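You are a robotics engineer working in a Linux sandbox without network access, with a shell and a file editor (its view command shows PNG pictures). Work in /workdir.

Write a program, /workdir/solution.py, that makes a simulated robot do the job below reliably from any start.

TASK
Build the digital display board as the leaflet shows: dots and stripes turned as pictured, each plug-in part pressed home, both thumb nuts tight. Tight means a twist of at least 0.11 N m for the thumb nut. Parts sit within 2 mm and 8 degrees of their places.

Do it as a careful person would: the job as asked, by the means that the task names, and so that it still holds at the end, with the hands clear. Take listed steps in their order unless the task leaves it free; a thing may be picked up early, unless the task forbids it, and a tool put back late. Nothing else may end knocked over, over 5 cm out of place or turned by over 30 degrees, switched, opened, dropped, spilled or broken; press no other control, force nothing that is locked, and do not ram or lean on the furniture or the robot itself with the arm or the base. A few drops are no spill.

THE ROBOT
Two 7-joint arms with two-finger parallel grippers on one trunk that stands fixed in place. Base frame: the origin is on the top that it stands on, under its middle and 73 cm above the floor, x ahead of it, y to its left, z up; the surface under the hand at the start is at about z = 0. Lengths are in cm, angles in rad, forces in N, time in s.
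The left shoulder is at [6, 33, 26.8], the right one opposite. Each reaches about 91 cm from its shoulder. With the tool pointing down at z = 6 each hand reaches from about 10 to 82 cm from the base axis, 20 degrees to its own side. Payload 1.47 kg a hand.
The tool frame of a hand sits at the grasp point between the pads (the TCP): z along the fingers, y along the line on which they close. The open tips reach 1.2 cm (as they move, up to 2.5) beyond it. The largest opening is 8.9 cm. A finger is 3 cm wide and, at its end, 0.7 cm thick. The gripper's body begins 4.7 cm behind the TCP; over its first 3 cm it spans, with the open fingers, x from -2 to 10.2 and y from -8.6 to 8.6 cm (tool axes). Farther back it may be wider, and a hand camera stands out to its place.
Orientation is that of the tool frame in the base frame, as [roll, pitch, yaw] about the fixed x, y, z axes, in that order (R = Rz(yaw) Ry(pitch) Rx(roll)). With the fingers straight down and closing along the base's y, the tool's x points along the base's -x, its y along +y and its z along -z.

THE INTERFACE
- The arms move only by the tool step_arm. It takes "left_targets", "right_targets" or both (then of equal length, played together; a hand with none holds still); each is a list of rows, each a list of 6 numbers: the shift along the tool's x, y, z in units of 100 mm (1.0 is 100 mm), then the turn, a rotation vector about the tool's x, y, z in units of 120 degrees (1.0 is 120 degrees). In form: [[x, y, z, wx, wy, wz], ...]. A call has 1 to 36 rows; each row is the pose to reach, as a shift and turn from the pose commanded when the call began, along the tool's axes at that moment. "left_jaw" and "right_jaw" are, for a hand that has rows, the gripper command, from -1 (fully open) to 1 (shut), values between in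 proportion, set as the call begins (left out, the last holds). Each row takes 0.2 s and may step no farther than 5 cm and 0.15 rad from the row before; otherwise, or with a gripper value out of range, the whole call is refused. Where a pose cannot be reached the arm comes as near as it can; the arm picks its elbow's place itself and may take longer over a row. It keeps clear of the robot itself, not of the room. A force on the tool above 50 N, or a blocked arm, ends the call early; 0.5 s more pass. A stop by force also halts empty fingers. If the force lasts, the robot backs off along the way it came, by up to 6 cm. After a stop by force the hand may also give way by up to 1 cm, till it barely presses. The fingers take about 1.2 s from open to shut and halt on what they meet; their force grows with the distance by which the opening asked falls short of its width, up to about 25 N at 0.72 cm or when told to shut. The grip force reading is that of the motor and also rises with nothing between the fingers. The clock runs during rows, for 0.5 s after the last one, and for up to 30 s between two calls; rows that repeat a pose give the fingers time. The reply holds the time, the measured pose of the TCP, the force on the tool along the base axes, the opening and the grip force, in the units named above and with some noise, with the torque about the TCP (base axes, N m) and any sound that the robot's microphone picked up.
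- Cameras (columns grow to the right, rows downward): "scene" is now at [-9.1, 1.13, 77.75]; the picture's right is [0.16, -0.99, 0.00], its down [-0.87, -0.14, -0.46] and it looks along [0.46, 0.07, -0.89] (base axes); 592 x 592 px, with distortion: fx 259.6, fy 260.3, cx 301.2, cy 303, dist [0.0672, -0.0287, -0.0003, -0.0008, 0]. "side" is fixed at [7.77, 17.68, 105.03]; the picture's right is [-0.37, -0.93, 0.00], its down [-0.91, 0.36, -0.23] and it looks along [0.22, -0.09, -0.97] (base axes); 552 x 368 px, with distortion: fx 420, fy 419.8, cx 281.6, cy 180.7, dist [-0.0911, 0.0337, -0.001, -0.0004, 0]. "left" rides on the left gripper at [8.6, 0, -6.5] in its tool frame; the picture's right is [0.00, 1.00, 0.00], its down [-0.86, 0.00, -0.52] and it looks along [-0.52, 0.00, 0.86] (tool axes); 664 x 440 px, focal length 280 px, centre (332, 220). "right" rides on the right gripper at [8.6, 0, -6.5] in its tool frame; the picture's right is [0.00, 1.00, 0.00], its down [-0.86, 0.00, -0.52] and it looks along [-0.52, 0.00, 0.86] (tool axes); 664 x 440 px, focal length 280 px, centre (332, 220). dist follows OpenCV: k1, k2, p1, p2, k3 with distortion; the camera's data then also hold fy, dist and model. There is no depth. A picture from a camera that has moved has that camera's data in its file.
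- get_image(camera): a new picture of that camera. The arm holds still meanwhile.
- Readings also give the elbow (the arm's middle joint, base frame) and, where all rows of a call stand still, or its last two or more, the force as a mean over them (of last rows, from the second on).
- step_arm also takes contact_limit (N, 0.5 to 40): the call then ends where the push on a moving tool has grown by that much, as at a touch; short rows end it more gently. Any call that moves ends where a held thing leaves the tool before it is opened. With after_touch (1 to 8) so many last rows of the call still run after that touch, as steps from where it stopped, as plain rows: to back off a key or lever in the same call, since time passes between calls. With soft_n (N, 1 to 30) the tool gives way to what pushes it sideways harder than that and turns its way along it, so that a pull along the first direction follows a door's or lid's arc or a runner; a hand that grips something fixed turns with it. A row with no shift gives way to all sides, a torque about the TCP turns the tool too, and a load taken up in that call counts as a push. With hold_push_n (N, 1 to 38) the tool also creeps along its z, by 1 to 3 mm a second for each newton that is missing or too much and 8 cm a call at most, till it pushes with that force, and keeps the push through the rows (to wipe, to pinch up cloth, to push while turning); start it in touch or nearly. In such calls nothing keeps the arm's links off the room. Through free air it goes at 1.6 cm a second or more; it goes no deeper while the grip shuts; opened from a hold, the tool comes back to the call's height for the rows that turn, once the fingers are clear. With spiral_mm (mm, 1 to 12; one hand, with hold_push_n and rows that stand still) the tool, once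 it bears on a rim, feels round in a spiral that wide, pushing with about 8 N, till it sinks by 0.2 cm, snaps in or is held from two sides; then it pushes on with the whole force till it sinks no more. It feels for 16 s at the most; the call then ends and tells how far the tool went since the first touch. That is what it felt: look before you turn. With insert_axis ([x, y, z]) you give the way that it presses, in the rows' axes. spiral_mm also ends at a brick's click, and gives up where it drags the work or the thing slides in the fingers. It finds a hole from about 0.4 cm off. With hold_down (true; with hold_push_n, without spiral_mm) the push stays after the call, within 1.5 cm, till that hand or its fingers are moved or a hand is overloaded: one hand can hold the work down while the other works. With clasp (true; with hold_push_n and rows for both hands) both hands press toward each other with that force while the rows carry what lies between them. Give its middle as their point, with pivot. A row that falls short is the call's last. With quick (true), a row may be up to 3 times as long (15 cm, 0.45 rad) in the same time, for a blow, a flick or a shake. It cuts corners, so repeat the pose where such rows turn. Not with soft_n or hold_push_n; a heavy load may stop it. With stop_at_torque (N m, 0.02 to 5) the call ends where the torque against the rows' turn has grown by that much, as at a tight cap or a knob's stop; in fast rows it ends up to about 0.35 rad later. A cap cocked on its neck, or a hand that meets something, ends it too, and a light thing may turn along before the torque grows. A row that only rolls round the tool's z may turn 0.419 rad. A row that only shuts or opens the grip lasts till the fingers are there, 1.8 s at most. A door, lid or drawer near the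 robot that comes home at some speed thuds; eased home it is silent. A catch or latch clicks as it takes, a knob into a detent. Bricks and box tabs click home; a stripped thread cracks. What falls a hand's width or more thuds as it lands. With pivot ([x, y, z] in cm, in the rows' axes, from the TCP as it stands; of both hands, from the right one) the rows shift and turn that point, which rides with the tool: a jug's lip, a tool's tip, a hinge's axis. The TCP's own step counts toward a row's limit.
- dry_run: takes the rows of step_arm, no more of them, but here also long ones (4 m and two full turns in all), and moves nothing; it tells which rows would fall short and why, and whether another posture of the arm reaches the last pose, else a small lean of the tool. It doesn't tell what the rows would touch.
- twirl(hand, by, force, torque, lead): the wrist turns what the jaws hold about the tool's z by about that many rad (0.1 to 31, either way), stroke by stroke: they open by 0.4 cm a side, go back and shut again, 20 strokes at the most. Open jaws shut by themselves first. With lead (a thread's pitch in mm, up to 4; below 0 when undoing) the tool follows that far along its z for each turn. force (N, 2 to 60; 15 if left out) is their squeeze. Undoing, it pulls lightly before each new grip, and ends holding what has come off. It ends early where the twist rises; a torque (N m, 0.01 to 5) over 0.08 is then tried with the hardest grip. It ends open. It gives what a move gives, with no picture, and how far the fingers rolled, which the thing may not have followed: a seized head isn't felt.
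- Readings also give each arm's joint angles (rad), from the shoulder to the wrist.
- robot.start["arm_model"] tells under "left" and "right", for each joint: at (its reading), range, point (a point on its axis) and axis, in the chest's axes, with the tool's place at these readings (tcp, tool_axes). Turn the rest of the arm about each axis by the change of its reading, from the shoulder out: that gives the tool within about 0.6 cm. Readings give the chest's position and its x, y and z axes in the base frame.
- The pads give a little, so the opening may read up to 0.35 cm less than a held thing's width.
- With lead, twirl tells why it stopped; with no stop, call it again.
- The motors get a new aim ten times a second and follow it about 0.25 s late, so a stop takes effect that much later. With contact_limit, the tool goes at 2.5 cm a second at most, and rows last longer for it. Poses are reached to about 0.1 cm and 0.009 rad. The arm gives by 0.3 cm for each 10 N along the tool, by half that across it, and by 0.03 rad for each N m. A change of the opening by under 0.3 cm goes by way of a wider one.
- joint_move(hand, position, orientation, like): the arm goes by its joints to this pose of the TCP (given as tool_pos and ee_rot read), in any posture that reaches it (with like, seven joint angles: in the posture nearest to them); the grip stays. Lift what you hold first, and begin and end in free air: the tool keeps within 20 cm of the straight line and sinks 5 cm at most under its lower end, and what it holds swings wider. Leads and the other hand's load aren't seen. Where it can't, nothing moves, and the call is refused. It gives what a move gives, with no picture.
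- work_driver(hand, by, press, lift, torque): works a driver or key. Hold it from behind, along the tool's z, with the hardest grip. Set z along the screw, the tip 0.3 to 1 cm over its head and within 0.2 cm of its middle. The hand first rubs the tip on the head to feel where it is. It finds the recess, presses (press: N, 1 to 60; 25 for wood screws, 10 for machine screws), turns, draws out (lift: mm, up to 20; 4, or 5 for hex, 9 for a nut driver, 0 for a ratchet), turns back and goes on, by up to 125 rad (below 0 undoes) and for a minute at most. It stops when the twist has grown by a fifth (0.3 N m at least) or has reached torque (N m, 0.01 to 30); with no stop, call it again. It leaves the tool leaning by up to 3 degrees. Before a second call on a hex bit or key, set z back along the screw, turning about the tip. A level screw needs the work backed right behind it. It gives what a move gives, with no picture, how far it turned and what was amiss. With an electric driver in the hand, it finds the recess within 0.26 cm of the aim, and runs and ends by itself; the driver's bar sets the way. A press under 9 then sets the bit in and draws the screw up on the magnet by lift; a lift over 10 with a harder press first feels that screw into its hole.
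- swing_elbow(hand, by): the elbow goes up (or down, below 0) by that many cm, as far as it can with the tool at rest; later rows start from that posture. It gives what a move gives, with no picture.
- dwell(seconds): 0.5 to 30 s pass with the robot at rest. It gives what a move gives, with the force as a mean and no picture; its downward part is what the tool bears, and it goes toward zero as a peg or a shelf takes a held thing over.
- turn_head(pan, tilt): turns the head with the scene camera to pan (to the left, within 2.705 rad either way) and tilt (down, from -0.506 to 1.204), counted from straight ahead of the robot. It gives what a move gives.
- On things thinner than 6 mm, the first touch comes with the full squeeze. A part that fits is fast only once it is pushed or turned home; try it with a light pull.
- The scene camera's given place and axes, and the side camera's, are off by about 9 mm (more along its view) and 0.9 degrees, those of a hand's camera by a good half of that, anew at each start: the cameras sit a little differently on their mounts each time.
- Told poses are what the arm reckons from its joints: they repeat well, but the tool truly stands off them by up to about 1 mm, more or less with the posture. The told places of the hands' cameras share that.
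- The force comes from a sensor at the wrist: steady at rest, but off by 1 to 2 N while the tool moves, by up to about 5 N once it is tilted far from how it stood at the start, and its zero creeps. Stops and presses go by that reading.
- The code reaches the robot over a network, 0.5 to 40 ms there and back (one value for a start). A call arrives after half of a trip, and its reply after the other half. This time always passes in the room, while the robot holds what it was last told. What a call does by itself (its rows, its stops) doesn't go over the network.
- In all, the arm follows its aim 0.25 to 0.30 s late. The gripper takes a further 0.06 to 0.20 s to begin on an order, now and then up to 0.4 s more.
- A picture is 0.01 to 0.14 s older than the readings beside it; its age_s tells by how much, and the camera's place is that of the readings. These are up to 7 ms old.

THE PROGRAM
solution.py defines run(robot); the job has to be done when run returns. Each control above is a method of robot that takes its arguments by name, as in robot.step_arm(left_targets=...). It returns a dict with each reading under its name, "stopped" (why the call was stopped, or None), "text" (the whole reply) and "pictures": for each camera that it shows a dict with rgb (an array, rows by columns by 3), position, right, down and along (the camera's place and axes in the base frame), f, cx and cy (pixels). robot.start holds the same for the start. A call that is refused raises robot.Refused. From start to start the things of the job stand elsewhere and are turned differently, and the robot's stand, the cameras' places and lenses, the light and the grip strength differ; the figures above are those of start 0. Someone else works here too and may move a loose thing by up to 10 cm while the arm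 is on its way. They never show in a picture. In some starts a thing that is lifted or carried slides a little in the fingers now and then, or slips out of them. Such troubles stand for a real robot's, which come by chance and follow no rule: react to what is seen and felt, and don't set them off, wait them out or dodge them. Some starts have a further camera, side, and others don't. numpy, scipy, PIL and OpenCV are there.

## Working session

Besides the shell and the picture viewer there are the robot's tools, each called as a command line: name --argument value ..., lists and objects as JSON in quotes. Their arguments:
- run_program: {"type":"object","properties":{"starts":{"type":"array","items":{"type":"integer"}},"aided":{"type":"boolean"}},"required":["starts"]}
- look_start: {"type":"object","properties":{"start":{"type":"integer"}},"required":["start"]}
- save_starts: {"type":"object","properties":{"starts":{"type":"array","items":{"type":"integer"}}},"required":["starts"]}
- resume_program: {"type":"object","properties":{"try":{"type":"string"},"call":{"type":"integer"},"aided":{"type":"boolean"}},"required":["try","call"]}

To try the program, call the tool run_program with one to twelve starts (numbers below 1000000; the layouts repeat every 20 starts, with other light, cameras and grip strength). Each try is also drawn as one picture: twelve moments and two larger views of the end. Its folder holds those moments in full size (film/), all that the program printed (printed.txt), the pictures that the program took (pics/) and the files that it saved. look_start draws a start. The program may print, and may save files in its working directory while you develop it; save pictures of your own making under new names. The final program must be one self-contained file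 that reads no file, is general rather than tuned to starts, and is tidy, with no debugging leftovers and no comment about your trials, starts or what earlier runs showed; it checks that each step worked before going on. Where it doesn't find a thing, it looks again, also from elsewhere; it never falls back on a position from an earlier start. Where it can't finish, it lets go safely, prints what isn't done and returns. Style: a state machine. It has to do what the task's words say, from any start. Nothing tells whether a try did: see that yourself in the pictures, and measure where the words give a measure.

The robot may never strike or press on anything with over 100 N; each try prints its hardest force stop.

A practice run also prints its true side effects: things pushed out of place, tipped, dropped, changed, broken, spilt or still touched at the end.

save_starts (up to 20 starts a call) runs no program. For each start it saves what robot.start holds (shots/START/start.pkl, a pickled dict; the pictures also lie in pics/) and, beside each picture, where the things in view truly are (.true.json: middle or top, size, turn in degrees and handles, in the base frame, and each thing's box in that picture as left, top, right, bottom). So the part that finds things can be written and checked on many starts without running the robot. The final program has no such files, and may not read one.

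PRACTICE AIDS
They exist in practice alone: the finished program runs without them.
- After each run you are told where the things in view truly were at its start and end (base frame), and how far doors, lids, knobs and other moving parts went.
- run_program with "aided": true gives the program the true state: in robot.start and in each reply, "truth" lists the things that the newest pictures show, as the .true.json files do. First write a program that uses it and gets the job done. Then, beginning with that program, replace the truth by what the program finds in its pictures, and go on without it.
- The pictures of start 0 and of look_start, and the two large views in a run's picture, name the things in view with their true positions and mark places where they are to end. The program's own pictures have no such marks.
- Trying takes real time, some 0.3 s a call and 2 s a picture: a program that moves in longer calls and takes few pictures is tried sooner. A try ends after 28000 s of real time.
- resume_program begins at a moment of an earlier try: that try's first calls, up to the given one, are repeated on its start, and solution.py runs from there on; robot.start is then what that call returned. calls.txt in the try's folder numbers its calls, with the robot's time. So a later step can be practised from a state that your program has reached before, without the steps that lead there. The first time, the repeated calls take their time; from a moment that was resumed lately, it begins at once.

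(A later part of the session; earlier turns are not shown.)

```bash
        cost[left] = np.where(body > 0.25, near + 8 * np.maximum(0, 0.2 - clear) + 0.8 * np.maximum(0, 1.3 - body), np.inf)
        return cost


def grips_for(kind, roll):
    """All the ways to turn the hand to a part; those across a round one start from `roll` degrees."""
    def spots(half):
        n = max(3, min(round(half / 0.04), 24))
        return (np.arange(n) + 0.5) * 2 * half / n - half

    grips = []
    for turn in range(0, 360 // kind.spins, 15 if kind.round else 90):
        R = rot(Z, turn + roll)
        width, breadth = np.abs(R[:2, :2].T) @ kind.size[:2] if not kind.round else (kind.size[0], 0.35)
        face = np.array([a * R[:, 1] + z * Z for a in ([0] if kind.round else spots(breadth / 2)) for z in spots(kind.half[2])])
        if width < FULL_OPENING - 2:
            leans = [0] if kind.name == "pane" else np.arange(0, 360, 7.5)
            grips += [(R[:, 0], rot(R[:, 0], lean) @ -Z, width, face, breadth * kind.size[2]) for lean in leans]
    if kind.name == "cell":
        face = np.array([(x, y, 0) for x in spots(1) for y in spots(1) if x * x + y * y < 1])
        grips.append((Z, -Y, kind.size[2], face, np.pi))
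    return grips


@dataclass
class Move:
    """An arm takes a part from one pose to another with the tool at `hold` in the part's frame."""

    cost: float
    arm: Arm
    hold: np.ndarray
    width: float
    gap: float
    start: np.ndarray
    goal: np.ndarray


def way_out(T):
    """The direction nearest to straight up in which open fingers at T slide off what is between them."""
    return unit(Z - T[2, 1] * T[:3, 1])


class Planner:
    """Finds the next move for a loose part."""

    def __init__(self, rig, table, part):
        self.rig, self.table, self.kind = rig, table, part.kind
        self.relief = table.relief(without=[part])
        self.pose, self.roll = part.pose, 0.0
        if self.kind.round and abs(part.pose[2, 2]) < 0.97:
            self.roll = wrap(heading(part.pose[2, :2]) - 90, 15)
            if not self.kind.pins:
                self.pose, self.roll = part.pose @ self.kind.turned(rot(Z, self.roll)), 0.0
        self.starts = np.array([self.pose @ T for T in self.kind.same])
        self.ways = grips_for(self.kind, self.roll)
        self.axes = np.array([[np.cross(closing, approach), closing, approach] for closing, approach, *_ in self.ways]).transpose(0, 2, 1)
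        self._grips = {}

    def grip(self, i):
        if i not in self._grips:
            self._grips[i] = Grip(self.kind, *self.ways[i])
        return self._grips[i]

    def _end(self, grip, poses, costs, relief, gaps, among=None):
        """For one end of a move: (pose, gap) of each way to stand there, and the costs of these for each place of the pads."""
        ends = [(k, gap) for k in np.flatnonzero(costs < costs.min() + 1.5) for gap in gaps]
        rows = [costs[k] + grip.crowding(poses[k], relief, gap, among) + (gap < gaps[0]) for k, gap in ends]
        return [(poses[k], gap) for k, gap in ends], np.array(rows)

    def best_move(self, starts, goals, extras=0.0, arms=(None,), limit=12.0, reliefs=None):
        """The cheapest move from one of the starts to one of the goals, or None. Without arms, reach is left out."""
        picks, puts = (awkwardness(np.array(poses)[None, :, :3, :3] @ self.axes[:, None]) for poses in (starts, goals))
        puts = puts + extras
        bounds = picks.min(1) + puts.min(1)
        best = None
        for i in np.argsort(bounds):
            if bounds[i] + 0.8 > limit:
                break
            grip = self.grip(i)
            first, first_costs = self._end(grip, starts, picks[i], (reliefs or [self.relief])[0], (WIDE_GAP, TIGHT_GAP))
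            first_costs += grip.costs
            open_places = first_costs.min(0) + puts[i].min() < limit
            if not open_places.any():
                continue
            last, last_costs = self._end(grip, goals, puts[i], (reliefs or [self.relief])[-1], (TIGHT_GAP,), open_places)
            last_costs += [grip.leverage(T) for T, _ in last]
            for arm in arms:
                move = self._reached(arm, grip, (first, last), (first_costs.copy(), last_costs.copy()), limit)
                if move:
                    best, limit = move, move.cost - (0.5 if arm else 0)
        return best

    def _reached(self, arm, grip, ends, costs, limit):
        """The cheapest move with this grip that the arm can make. Reach is worked out only where it may matter."""
        checked = set(), set()
        while True:
            total = costs[0].min(0) + costs[1].min(0) + (0.4 if arm and arm is not self.rig.busy else 0)
            j = total.argmin()
            if total[j] >= limit:
                return None
            rows = [cost[:, j].argmin() for cost in costs]
            pending = [side for side in (0, 1) if arm and rows[side] not in checked[side]]
            if not pending:
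                (start, gap), (goal, _) = ends[0][rows[0]], ends[1][rows[1]]
                return Move(total[j], arm, grip.tool(j), grip.width, gap, start, goal)
            side = pending[0]
            T = ends[side][rows[side]][0]
            alike = [k for k, (other, _) in enumerate(ends[side]) if np.array_equal(other, T)]
            checked[side].update(alike)
            costs[side][alike] += 0.35 * arm.reach_cost(T @ grip.tool(j))

    def seat_goals(self, seat):
        T = self.table.board @ seat.place
        lifts = [0] + [seat.drop] * bool(seat.drop)
        return [shifted(T, lift * Z) @ same for lift in lifts for same in self.kind.same], np.repeat(2.0 * (np.array(lifts) > 0), len(self.kind.same))

    def to_seat(self, seat, arms, limit=12.0):
        return self.best_move(self.starts, *self.seat_goals(seat), arms, limit)

    def resting(self, rest, spot=(0, 0, 0), turn=0.0):
        """The poses of the part in a rest at a spot that are all the same for the work."""
        rolls = self.kind.round and self.kind.pins
        turns = [self.kind.turned(rot(Z, a - self.roll)) for a in range(0, 360, 15)] if rolls else self.kind.same
        return [pose(spot, rot(Z, turn)) @ rest @ T for T in turns]

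    def prospects(self, seat):
        """For each firm rest on a bare table: the cost of all the moves from there to the seat, and the first of them."""
        bare = Relief([])
        rests = [(rest, 0.3 / firmness) for rest, firmness in zip(self.kind.rests, self.kind.firmness) if firmness > 0.15]
        few = slice(None, None, 6 if self.kind.round and self.kind.pins else 1)
        moves = [self.best_move(self.resting(rest)[few], *self.seat_goals(seat), reliefs=(bare, self.relief)) for rest, _ in rests]
        direct = [(move.cost + shaky, move, rest) for move, (rest, shaky) in zip(moves, rests) if move]
        found = list(direct)
        for move, (rest, shaky) in zip(moves, rests):
            if direct and not move:
                goals = [T for *_, other in direct for T in self.resting(other)[few]]
                extras = np.repeat([cost for cost, *_ in direct], len(goals) // len(direct))
                move = self.best_move(self.resting(rest)[few], goals, extras, limit=22, reliefs=(bare,))
                found += [(move.cost + REGRASP + shaky, move, rest)] if move else []
        return found

    def free_spots(self, count=4):
        """Bare places on the table with room for a hand, the roomiest and nearest first."""
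        board = self.table.board[:3, 3]
        spots = PLAN[::3, ::3].reshape(-1, 3)
        spots = spots[(spots[:, 0] > 13) & (spots[:, 0] < board[0] + 12) & (np.abs(spots[:, 1] - board[1]) < 42)]
        room = sum(self.relief.at(spots, margin) == 0 for margin in (3, 4, 5, 7)) * (self.relief.at(spots, 3) == 0)
        worth = room + np.minimum(self.rig.room.distance(spots + 2 * Z), 16) / 3 - np.linalg.norm(spots - self.pose[:3, 3], axis=1) / 15
        worth[room == 0] = -np.inf
        chosen = []
        while len(chosen) < count and np.isfinite(worth.max()):
            chosen.append(spots[worth.argmax()])
            worth[np.linalg.norm(spots - chosen[-1], axis=1) < 9] = -np.inf
        return chosen

    def to_table(self, seat, arms, limit=np.inf):
        """The best move to a bare spot from where the part gets to its seat, with the cost of all the moves."""
        options = []
        for later, following, rest in self.prospects(seat):
            first = self.best_move(self.starts, self.resting(rest), reliefs=(self.relief, Relief([])))
            if first and first.cost + REGRASP + later < limit:
                options.append((first.cost + REGRASP + later, later, first, following, rest))
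        for _, later, first, following, rest in sorted(options, key=lambda option: option[0])[:3]:
            for spot in self.free_spots():
                places = [pose(spot, rot(Z, turn)) for turn in range(0, 360, 30)]
                strains = [self._strain(T @ following.start @ following.hold, following.width, self.rig.arms.values())
                           + self._strain(T @ first.goal @ first.hold, first.width, arms) for T in places]
                for k in np.argsort(strains)[:2]:
                    move = np.isfinite(strains[k]) and self.best_move(self.starts, self.resting(rest, spot, 30 * k), 0.0, arms)
                    if move:
                        move.cost += REGRASP + later
                        return move if move.cost < limit else None
        return None

    def _strain(self, T, width, arms):
        balls = HAND_BALLS[:-HAND_TIPS]
        fingers = apply(T, finger_points(width, WIDE_GAP))
        if self.relief.under_balls(apply(T, balls[:, :3]), balls[:, 3]).min() < 0.6 or (fingers[:, 2] < self.relief.at(fingers, 0.5)).any():
            return np.inf
        return min(arm.reach_cost(T) for arm in arms)

    def next_move(self, seat, arms):
        """The move to the seat, or else the one that turns or shifts the part first; None if there is neither."""
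        direct = self.to_seat(seat, arms)
        if direct and direct.cost < 7.5:
            return direct, True
        staged = self.to_table(seat, arms, direct.cost + 2 if direct else np.inf)
        return (staged, False) if staged else (direct, True)
EOF
python3 - <<'EOF'
p='/workdir/src/g_arm.py'; s=open(p).read()
s=s.replace('''        self.camera = Camera(rig.reading["pictures"][name], self.pose)
        self.aim = self.pose
''','''        self.camera = Camera(rig.reading["pictures"][name], self.told)
        self.told_aim = self.told
''')
s=s.replace('''    pose = property(lambda self: pose(self._read("tool_pos"), Rotation.from_euler("xyz", self._read("ee_rot")).as_matrix()))
''','''    told = property(lambda self: pose(self._read("tool_pos"), Rotation.from_euler("xyz", self._read("ee_rot")).as_matrix()))
    pose = property(lambda self: self.told @ self.camera.finger_error)
    aim = property(lambda self: self.told_aim @ self.camera.finger_error)
''')
s=s.replace('''        poses = list(poses) + [poses[-1]] * rest
''','''        poses = [T @ inv(self.camera.finger_error) for T in list(poses) + [poses[-1]] * rest]
''').replace("step = inv(self.aim) @ T","step = inv(self.told_aim) @ T")
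s=s.replace('''                self.aim = self.pose
                return stopped
            self.aim, poses''','''                self.told_aim = self.told
                return stopped
            self.told_aim, poses''')
s=s.replace('''self.aim = self.pose if reply["stopped"] else T''','''self.told_aim = self.told if reply["stopped"] else T''')
s=s.replace('''        gap = np.minimum(gap, (centres[:, 2:-HAND_TIPS, 2] - radii[2:-HAND_TIPS]).min(1))
''','''        links = slice(2, -len(HAND_BALLS))
        gap = np.minimum(gap, self.rig.relief.under_balls(centres[:, links], radii[links]).min(1) + 0.5)
''')
s=s.replace('''        self.room = None
''','''        self.room = self.relief = self.busy = None
''')
open(p,'w').write(s)
EOF
cat > exp/t_parts.py <<'EOF'
from data import *
import sys
NAME={'digit module':'digit','colon module':'colon','orange relay':'relay','buzzer module':'buzzer','white fuse':'fuse','coin cell':'cell','white spacer':'spacer','red window pane':'pane'}
def short(n): return NAME.get(n) or ('nut' if 'nut' in n else 'red cap' if 'red' in n else 'yellow cap' if 'yellow' in n else n)
FIX={'leaflet':LEAFLET,'board':BOARD,'foam':FOAM,'rack':RACK}
def dump(tb,f): pickle.dump(({n:tb.fixtures[sh] for n,sh in FIX.items() if sh in tb.fixtures},[(p.kind.name,p.pose,p.leaning,p.score,p.match,p.share) for p in tb.loose]),open(f,'wb'))
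def undump(f):
    fx,ps=pickle.load(open(f,'rb')); tb=Table(fx['board']); tb.fixtures={FIX[n]:T for n,T in fx.items()}; tb.loose=[Part(KINDS[p[0]],*p[1:]) for p in ps]; return tb
if __name__=='__main__':
  for s in map(int,sys.argv[1:]):
    rig,st,V,B=calibrated(s); t=time.time(); tb=Table(B); tb.find_fixtures(V); tb.find_at_home(V); tb.find_parts(V,plan_round(B[:3,3],30,48)); P=tb.loose; dump(tb,f'exp/table{s}.pkl')
    TT=all_truth(V); line=[]; used=set()
    for x in TT:
        c=np.array(x['centre']); d=[np.linalg.norm(apply(p.pose,p.kind.shape.centre)-c) for p in P]; i=int(np.argmin(d)); p=P[i]; n=short(x['name'])
        if d[i]>1.5: line.append(f'MISS {n} {c}'); continue
        used.add(i); tilt=angle_between(p.pose[:3,2],Z); bad=p.kind.name!=n or d[i]>.35
        if n not in('fuse','cell','spacer','nut'):
            bad|=abs(tilt-x['tilt'])>12 or (x['tilt']<60 and n not in('buzzer','red cap','yellow cap') and abs(wrap(heading(p.pose[:3,0])-x['yaw'],360/p.kind.spins))>12)
        if bad: line.append(f"{n}->{p.kind.name} d={d[i]:.1f} t={x['tilt']}/{tilt:.0f} y={x['yaw']}/{heading(p.pose[:3,0]):.0f} m={p.match:.1f} s={p.share:.2f} {p.leaning:d}")
    small=('nut','red cap','yellow cap')
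    print(s,round(time.time()-t),'s',f'min b{min(P[i].belief for i in used):.1f}','|',' | '.join(line),' extra:',' | '.join(f'{p.kind.name} {p.middle[0]:.0f},{p.middle[1]:.0f} m{p.match:.1f} s{p.share:.2f}' for i,p in enumerate(P) if i not in used and not (p.kind.name in small and p.belief>1)),[int(sum(p.kind.name==n and p.belief>1 for p in P)) for n in small],flush=True)
EOF
sed -i 's/s.reading=dict(st); s.room=None;/s.reading=dict(st); s.room=s.busy=s.relief=None;/' exp/data.py
time ./par.sh exp/t_parts.py | cut -c1-400
```

```text
0 20 s min b1.4 | brown capacitor->brown capacitor d=0.4 t=90/88 y=118.0/113 m=3.3 s=0.43 0  extra: cell 41,-22 m2.8 s0.28 | cell 41,-20 m2.9 s0.29 | cell 41,-24 m4.4 s0.40 | cell 41,-26 m3.9 s0.42 [2, 1, 1]
1 21 s min b1.8 | digit->digit d=0.2 t=17/0 y=116.0/-63 m=4.4 s=0.45 0  extra:  [2, 1, 1]
2 23 s min b1.8 |   extra:  [2, 1, 1]
3 16 s min b1.8 |   extra:  [2, 1, 1]
4 21 s min b2.8 |   extra: short chip 26,15 m1.6 s0.45 [2, 1, 1]
5 24 s min b1.6 | buzzer->buzzer d=0.3 t=0/180 y=-96.0/27 m=4.3 s=0.43 0  extra:  [2, 1, 1]
6 20 s min b1.6 | buzzer->buzzer d=0.3 t=0/37 y=-146.0/96 m=4.0 s=0.40 0  extra: cell 41,-27 m2.7 s0.61 [2, 1, 1]
7 24 s min b1.8 | buzzer->buzzer d=0.2 t=2/67 y=22.0/-57 m=3.7 s=0.50 1  extra:  [2, 1, 1]
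8 18 s min b1.8 |   extra: cell 40,-30 m3.4 s0.38 [2, 1, 1]
9 18 s min b2.0 |   extra: fuse 22,27 m2.8 s0.28 [2, 1, 1]
10 24 s min b1.4 |   extra:  [2, 1, 1]
11 24 s min b1.3 | blue capacitor->blue capacitor d=0.2 t=0/0 y=83.0/71 m=2.0 s=0.63 0 | brown capacitor->brown capacitor d=0.1 t=32/32 y=165.0/152 m=2.8 s=0.71 1  extra: cell 41,-22 m4.4 s0.47 | cell 41,-24 m2.6 s0.32 | cell 41,-20 m2.3 s0.33 [2, 1, 1]
12 18 s min b1.7 | colon->colon d=0.5 t=90/90 y=-178.0/-34 m=4.4 s=0.87 0 | buzzer->buzzer d=0.1 t=0/180 y=-51.0/175 m=4.6 s=0.36 0  extra:  [2, 1, 1]
13 24 s min b2.1 |   extra: long chip 26,12 m2.1 s0.37 [2, 1, 1]
14 21 s min b1.5 |   extra: cell 40,-24 m2.8 s0.28 [2, 1, 1]
15 20 s min b1.5 | buzzer->buzzer d=0.1 t=0/51 y=158.0/74 m=4.5 s=0.43 0  extra: cell 37,-34 m3.3 s0.39 | short chip 33,6 m2.4 s0.69 | cell 37,-32 m3.3 s0.42 [2, 1, 1]
16 21 s min b2.2 | digit->digit d=0.1 t=0/0 y=-107.0/73 m=4.8 s=0.47 0  extra: cell 6,1 m2.8 s0.26 | cell 31,-33 m3.8 s0.32 [2, 1, 1]
17 28 s min b1.3 | long chip->long chip d=0.6 t=22/0 y=32.0/37 m=2.9 s=0.45 0 | MISS brown capacitor [34.7 27.5  2.2]  extra: short chip 42,32 m3.3 s0.48 [2, 1, 1]
18 25 s min b2.2 | buzzer->buzzer d=0.4 t=0/37 y=-162.0/133 m=4.5 s=0.49 0  extra: cell 40,-34 m3.4 s0.84 [2, 1, 1]
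19 22 s min b1.5 |   extra:  [2, 1, 1]
real	3m58.529s
user	7m26.530s
sys	0m4.072s
```

```bash
cd /workdir && wc -l src/*.py exp/*.py && cat mk.sh py par.sh
```

```text
    69 src/a_geom.py
    88 src/b_kin.py
   139 src/c_solid.py
   255 src/d_models.py
   238 src/e_view.py
   172 src/f_fit.py
   243 src/g_arm.py
    72 src/h_scene.py
   251 src/i_parts.py
   252 src/j_grasp.py
    56 exp/ba0.py
    12 exp/col0.py
     7 exp/cr.py
    35 exp/data.py
    49 exp/e1.py
    47 exp/e2.py
    14 exp/e3.py
     7 exp/e4.py
    41 exp/e5.py
    23 exp/e6.py
    29 exp/e7.py
    26 exp/gmm.py
    26 exp/kin0.py
    15 exp/kin1.py
    13 exp/kin2.py
    33 exp/learn.py
    38 exp/lib0.py
    32 exp/log.py
    14 exp/m1.py
    35 exp/m2.py
    24 exp/m3.py
    27 exp/m4.py
    11 exp/m5.py
    21 exp/m6.py
    73 exp/meas.py
    14 exp/or1.py
    12 exp/or2.py
    18 exp/or3.py
    20 exp/or4.py
    30 exp/plib.py
    12 exp/q.py
    13 exp/t_cal.py
    15 exp/t_fing.py
    58 exp/t_fing2.py
    11 exp/t_fix.py
    21 exp/t_parts.py
     7 exp/t_rb.py
  2718 total
#!/bin/bash
cat src/[a-z]_*.py exp/log.py "$@" > solution.py
#!/bin/bash
cd /workdir; PYTHONPATH=/workdir:/workdir/exp:$PYTHONPATH exec python3 "$@"
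#!/bin/bash
# runs a per-layout script on all 20 layouts on two cores
./py $1 0 1 2 3 4 5 6 7 8 9 > /tmp/a.txt 2>&1 & ./py $1 10 11 12 13 14 15 16 17 18 19 > /tmp/b.txt 2>&1; wait; cat /tmp/a.txt /tmp/b.txt
```

```bash
cd /workdir && cat src/a_geom.py src/b_kin.py src/c_solid.py
```

```text
import time
from dataclasses import dataclass, field

import cv2
import numpy as np
from scipy import ndimage, optimize
from scipy.spatial import ConvexHull
from scipy.spatial.transform import Rotation

# ----------------------------------------------------------------------------
# Geometry. Lengths are in cm, poses are 4 x 4 matrices in the base frame.
# ----------------------------------------------------------------------------

X, Y, Z = np.eye(3)


def unit(v):
    v = np.asarray(v, float)
    return v / np.maximum(np.linalg.norm(v, axis=-1, keepdims=True), 1e-12)


def rot(axis, degrees):
    return Rotation.from_rotvec(np.radians(degrees) * unit(axis)).as_matrix()


def pose(p=(0, 0, 0), R=None):
    T = np.eye(4)
    T[:3, 3] = p
    if R is not None:
        T[:3, :3] = R
    return T


def inv(T):
    return pose(-T[:3, :3].T @ T[:3, 3], T[:3, :3].T)


def apply(T, points):
    return np.asarray(points, float) @ T[:3, :3].T + T[:3, 3]


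def shifted(T, by):
    return pose(T[:3, 3] + by, T[:3, :3])


def twist(v):
    """The pose of a shift v[:3] and a rotation vector v[3:]."""
    return pose(v[:3], cv2.Rodrigues(np.array(v[3:6], float))[0])


def rotvec(R):
    return Rotation.from_matrix(R).as_rotvec()


def angle_between(a, b):
    return float(np.degrees(np.arccos(np.clip(unit(a) @ unit(b), -1, 1))))


def heading(v):
    return float(np.degrees(np.arctan2(v[1], v[0])))


def wrap(degrees, period=360):
    return (degrees + period / 2) % period - period / 2


def downward(side, lean=0.0):
    """Tool axes with the camera toward the heading `side`, raised by `lean` degrees."""
    return rot(Z, side) @ rot(Y, -lean) @ np.diag([1.0, -1.0, -1.0])

# ----------------------------------------------------------------------------
# Arm kinematics
# ----------------------------------------------------------------------------


class Chain:
    """One arm's joints, from the model that the robot tells."""

    def __init__(self, model, chest):
        self.at = np.array(model["at"])
        self.low, self.high = np.array(model["range"]).T
        self.points = np.array(model["point"]) + chest
        self.axes = unit(model["axis"])
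        self.tool = pose(np.array(model["tcp"]) + chest, Rotation.from_matrix(np.array(model["tool_axes"]).T).as_matrix())
        self.shoulder = self.points[0]
        self.sense = np.sign(self.axes[0, 2])
        self.balls = self._balls()

    def _balls(self):
        """Spheres round the links: (joint that carries it, centre at the model's readings, radius)."""
        upright = self.frames(np.zeros((1, 7)))[0]
        outline = [(1, 0, 0, 6, 6), (1, 0, 9, 4, 6), (2, 0, 18, 0, 6), (2, 5.2, 29.3, 3, 6), (3, 5.2, 29.3, 6.5, 5),
                   (3, -2.5, 31, 5, 5), (3, -2.5, 39, 2, 5), (4, -2.5, 47, 0, 5), (4, -2.5, 55, 3, 5),
                   (4, -2.5, 63.5, 4, 5), (5, -10, 63.5, 0, 5), (5, -10, 70, 0, 4.5)]
        return [(j, apply(inv(upright[j]), self.shoulder + [x, s * y, z]), r)
                for j, x, z, y, r in outline for s in ((1, -1) if y else (1,))]

    def frames(self, q):
        """For postures q (n x 7), how each link has moved from the model's readings."""
        out = np.empty((len(q), 7, 4, 4))
        T = np.eye(4)
        for j in range(7):
            K = np.cross(np.eye(3), self.axes[j])
            a = (q[:, j] - self.at[j])[:, None, None]
            step = np.tile(np.eye(4), (len(q), 1, 1))
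            step[:, :3, :3] += np.sin(a) * K + (1 - np.cos(a)) * (K @ K)
            step[:, :3, 3] = self.points[j] - step[:, :3, :3] @ self.points[j]
            out[:, j] = T = T @ step
        return out

    def tool_at(self, q):
        return self.frames(np.atleast_2d(q))[:, 6] @ self.tool

    def spheres(self, q):
        """Centres (n x k x 3) and radii (k) of the spheres round the links."""
        F = self.frames(np.atleast_2d(q))
        centres = np.stack([F[:, j, :3, :3] @ c + F[:, j, :3, 3] for j, c, _ in self.balls], 1)
        return centres, np.array([r for _, _, r in self.balls])

    def solve(self, targets, q, rounds=25):
        """Postures near q (n x 7) that reach the targets (n x 4 x 4), and which of them do."""
        q = np.array(q, float)
        for _ in range(rounds):
            F = self.frames(q)
            T = F[:, 6] @ self.tool
            error = np.hstack([(targets[:, :3, 3] - T[:, :3, 3]) / 30,
                               rotvec(targets[:, :3, :3] @ T[:, :3, :3].transpose(0, 2, 1))])
            size = np.linalg.norm(error, axis=1)
            if size.max() < 3e-4:
                break
            axes = np.einsum("njab,jb->nja", F[:, :, :3, :3], self.axes)
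            points = np.einsum("njab,jb->nja", F[:, :, :3, :3], self.points) + F[:, :, :3, 3]
            J = np.concatenate([np.cross(axes, T[:, None, :3, 3] - points) / 30, axes], 2)
            gain = np.linalg.solve(J.transpose(0, 2, 1) @ J + 1e-3 * np.eye(6), error[..., None])
            step = (J @ gain)[..., 0]
            q += step / np.maximum(1, np.abs(step).max(1, keepdims=True) / 0.5)
            q[:, :6] = np.clip(q[:, :6], self.low[:6], self.high[:6])
        q[:, 6] = wrap(q[:, 6], 2 * np.pi)
        return q, (size < 2e-3) & (self.slack(q) >= 0)

    def slack(self, q):
        """How far the postures are from the nearest joint limit."""
        return np.minimum(q - self.low, self.high - q).min(-1)

    def postures(self, target):
        """Postures that reach the target with the elbow swung to different sides."""
        flange = apply(target, [0, 0, -15]) - self.shoulder
        toward = np.arctan2(flange[1], flange[0])
        bend = np.interp(np.hypot(*flange[:2]), [20, 70], [-0.5, 0.8])
        seeds = [[self.sense * (toward - swing), bend, self.sense * swing, 2.6 - bend, 0, 0.6, 0]
                 for swing in (0, 0.4, -0.4, 0.8, -0.8, 1.3, -1.3)]
        seeds += [[self.sense * toward, bend, 0, 2.6 - bend, roll, 0.3, 0] for roll in (1.2, -1.2, 2.4, -2.4)]
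        seeds = np.array(seeds)
        spin = (self.tool_at(seeds)[:, :3, :3].transpose(0, 2, 1) @ target[:3, :3])
        seeds[:, 6] = self.sense * np.arctan2(spin[:, 1, 0] - spin[:, 0, 1], spin[:, 0, 0] + spin[:, 1, 1])
        q, good = self.solve(np.tile(target, (len(seeds), 1, 1)), seeds)
        return q[good]

# ----------------------------------------------------------------------------
# Shapes: convex solids with painted faces
# ----------------------------------------------------------------------------


@dataclass
class Solid:
    corners: np.ndarray
    faces: list
    paints: list
    flat: bool = False
    thin: bool = False

    def __post_init__(self):
        loops = [self.corners[f] for f in self.faces]
        self.normals = unit([np.cross(p, np.roll(p, -1, 0)).sum(0) for p in loops])
        self.offsets = np.array([n @ p[0] for n, p in zip(self.normals, loops)])

    def moved(self, T):
        return Solid(apply(T, self.corners), self.faces, self.paints, self.flat, self.thin)


def prism(outline, z0, z1, paint, top=None, bottom=None, **flags):
    """A convex outline drawn up from z0 to z1; `paint` is one for all sides, or a list."""
    outline = np.array(outline, float)
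    n = len(outline)
    if np.sum(outline[:, 0] * np.roll(outline[:, 1], -1) - outline[:, 1] * np.roll(outline[:, 0], -1)) < 0:
        outline = outline[::-1]
    sides = [paint] * n if isinstance(paint, str) else list(paint)
    corners = np.vstack([np.c_[outline, np.full(n, z0)], np.c_[outline, np.full(n, z1)]])
    faces = [[i, (i + 1) % n, (i + 1) % n + n, i + n] for i in range(n)] + [list(range(n, 2 * n)), list(range(n))[::-1]]
    return Solid(corners, faces, sides + [top or sides[0], bottom or sides[0]], **flags)


def oblong(x, y, length, width):
    return [(x + i * length / 2, y + j * width / 2) for i, j in ((-1, -1), (1, -1), (1, 1), (-1, 1))]


def circle(x, y, radius, n=24):
    a = (np.arange(n) + 0.5) * 2 * np.pi / n
    return np.c_[x + radius * np.cos(a), y + radius * np.sin(a)]


def mark(outline, z, paint):
    """Print on an upward face at the height z."""
    return prism(outline, z - 0.001, z + 0.008, paint, flat=True)


class Shape:
    """Solids with sample points along their edges and over their faces."""

    def __init__(self, solids, step=0.1):
        self.solids = solids
        bodies = [s for s in solids if not s.flat]
        self.corners = np.vstack([s.corners for s in bodies])
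        self.centre = (self.corners.min(0) + self.corners.max(0)) / 2
        self.radius = np.linalg.norm(self.corners - self.centre, axis=1).max()
        self.step = step
        self.plane_normals = np.vstack([s.normals for s in bodies])
        self.plane_offsets = np.concatenate([s.offsets for s in bodies])
        self.first_plane = np.cumsum([0] + [len(s.faces) for s in bodies[:-1]])
        self._edges = None
        self._skins = {}

    def distance(self, points):
        """A lower bound of the distance from points to the shape; below 0 inside it."""
        gaps = points @ self.plane_normals.T - self.plane_offsets
        return np.maximum.reduceat(gaps, self.first_plane, axis=-1).min(-1)

    def hides(self, points, eye, grow=-0.005):
        """Which of the points the shape hides from the eye."""
        gaps = (points @ self.plane_normals.T - self.plane_offsets - grow).astype(np.float32)
        rate = (self.plane_normals @ eye - self.plane_offsets - grow).astype(np.float32) - gaps
        rate[np.abs(rate) < 1e-6] = 1e-6
        t = -gaps / rate
        enter = np.maximum.reduceat(np.where(rate < 0, t, 0), self.first_plane, axis=1)
        leave = np.minimum.reduceat(np.where(rate > 0, t, 1), self.first_plane, axis=1)
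        return (np.maximum(enter, 0) < leave).any(1)

    def in_drawing_order(self, eye):
        """The solids from the bottom up, and of those on one level the far ones first."""
        return sorted(self.solids, key=lambda s: (s.flat, round(s.corners[:, 2].min(), 1), -np.linalg.norm(s.corners.mean(0) - eye)))

    @property
    def edges(self):
        """Points on the edges, with the step to the next, the normals and paints of the two faces, and which are print."""
        if self._edges is None:
            rows, paints, printed = [], [], []
            for s in self.solids:
                if s.thin:
                    continue
                owner = {(f[i - 1], f[i]): k for k, f in enumerate(s.faces) for i in range(len(f))}
                for (i, j), a in owner.items():
                    b, along = owner[j, i], s.corners[j] - s.corners[i]
                    length = np.linalg.norm(along)
                    if i < j and length > 0.015:
                        n = max(1, round(length / self.step))
                        for t in (np.arange(n) + 0.5) / n:
                            rows.append([s.corners[i] + t * along, along / n, s.normals[a], s.normals[b]])
                            paints.append([PAINTS.index(s.paints[a]), PAINTS.index(s.paints[b])])
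                            printed.append(s.flat)
            self._edges = *np.array(rows).transpose(1, 0, 2), np.array(paints), np.array(printed)
        return self._edges

    def skin(self, step):
        """Points over the outer faces, with their normals scaled by the area that they stand for, and their paints."""
        if step not in self._skins:
            points, areas, paints = [], [], []
            marks = [s for s in self.solids if s.flat]
            for s in self.solids:
                for face, normal, paint in zip(s.faces, s.normals, s.paints):
                    if s.flat and face is not s.faces[-2]:
                        continue
                    p, area = scatter(s.corners[face], normal, step)
                    keep = self.distance(p + 0.02 * normal) > 0
                    for m in marks:
                        if m is not s:
                            keep &= ((p + 0.004 * normal) @ m.normals.T - m.offsets).max(1) > 0
                    points += list(p[keep])
                    areas += [normal * area] * keep.sum()
                    paints += [PAINTS.index(paint)] * keep.sum()
            self._skins[step] = np.array(points, np.float32), np.array(areas, np.float32), np.array(paints)
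        return self._skins[step]


def scatter(loop, normal, step):
    """Points spread evenly over a convex face, and the area of each."""
    sides = np.roll(loop, -1, 0) - loop
    u = unit(sides[np.linalg.norm(sides, axis=1).argmax()])
    axes = np.array([u, np.cross(normal, u)])
    flat = (loop - loop[0]) @ axes.T
    low, span = flat.min(0), np.ptp(flat, axis=0)
    n = np.maximum(1, np.round(span / step)).astype(int)
    grid = low + (np.argwhere(np.ones(n)) + 0.5) * span / n
    points = loop[0] + grid @ axes
    inward = np.cross(normal, sides)
    points = points[(points @ inward.T >= np.sum(inward * loop, 1)).all(1)]
    return points, np.linalg.norm(np.cross(loop, np.roll(loop, -1, 0)).sum(0)) / 2 / max(len(points), 1)
```

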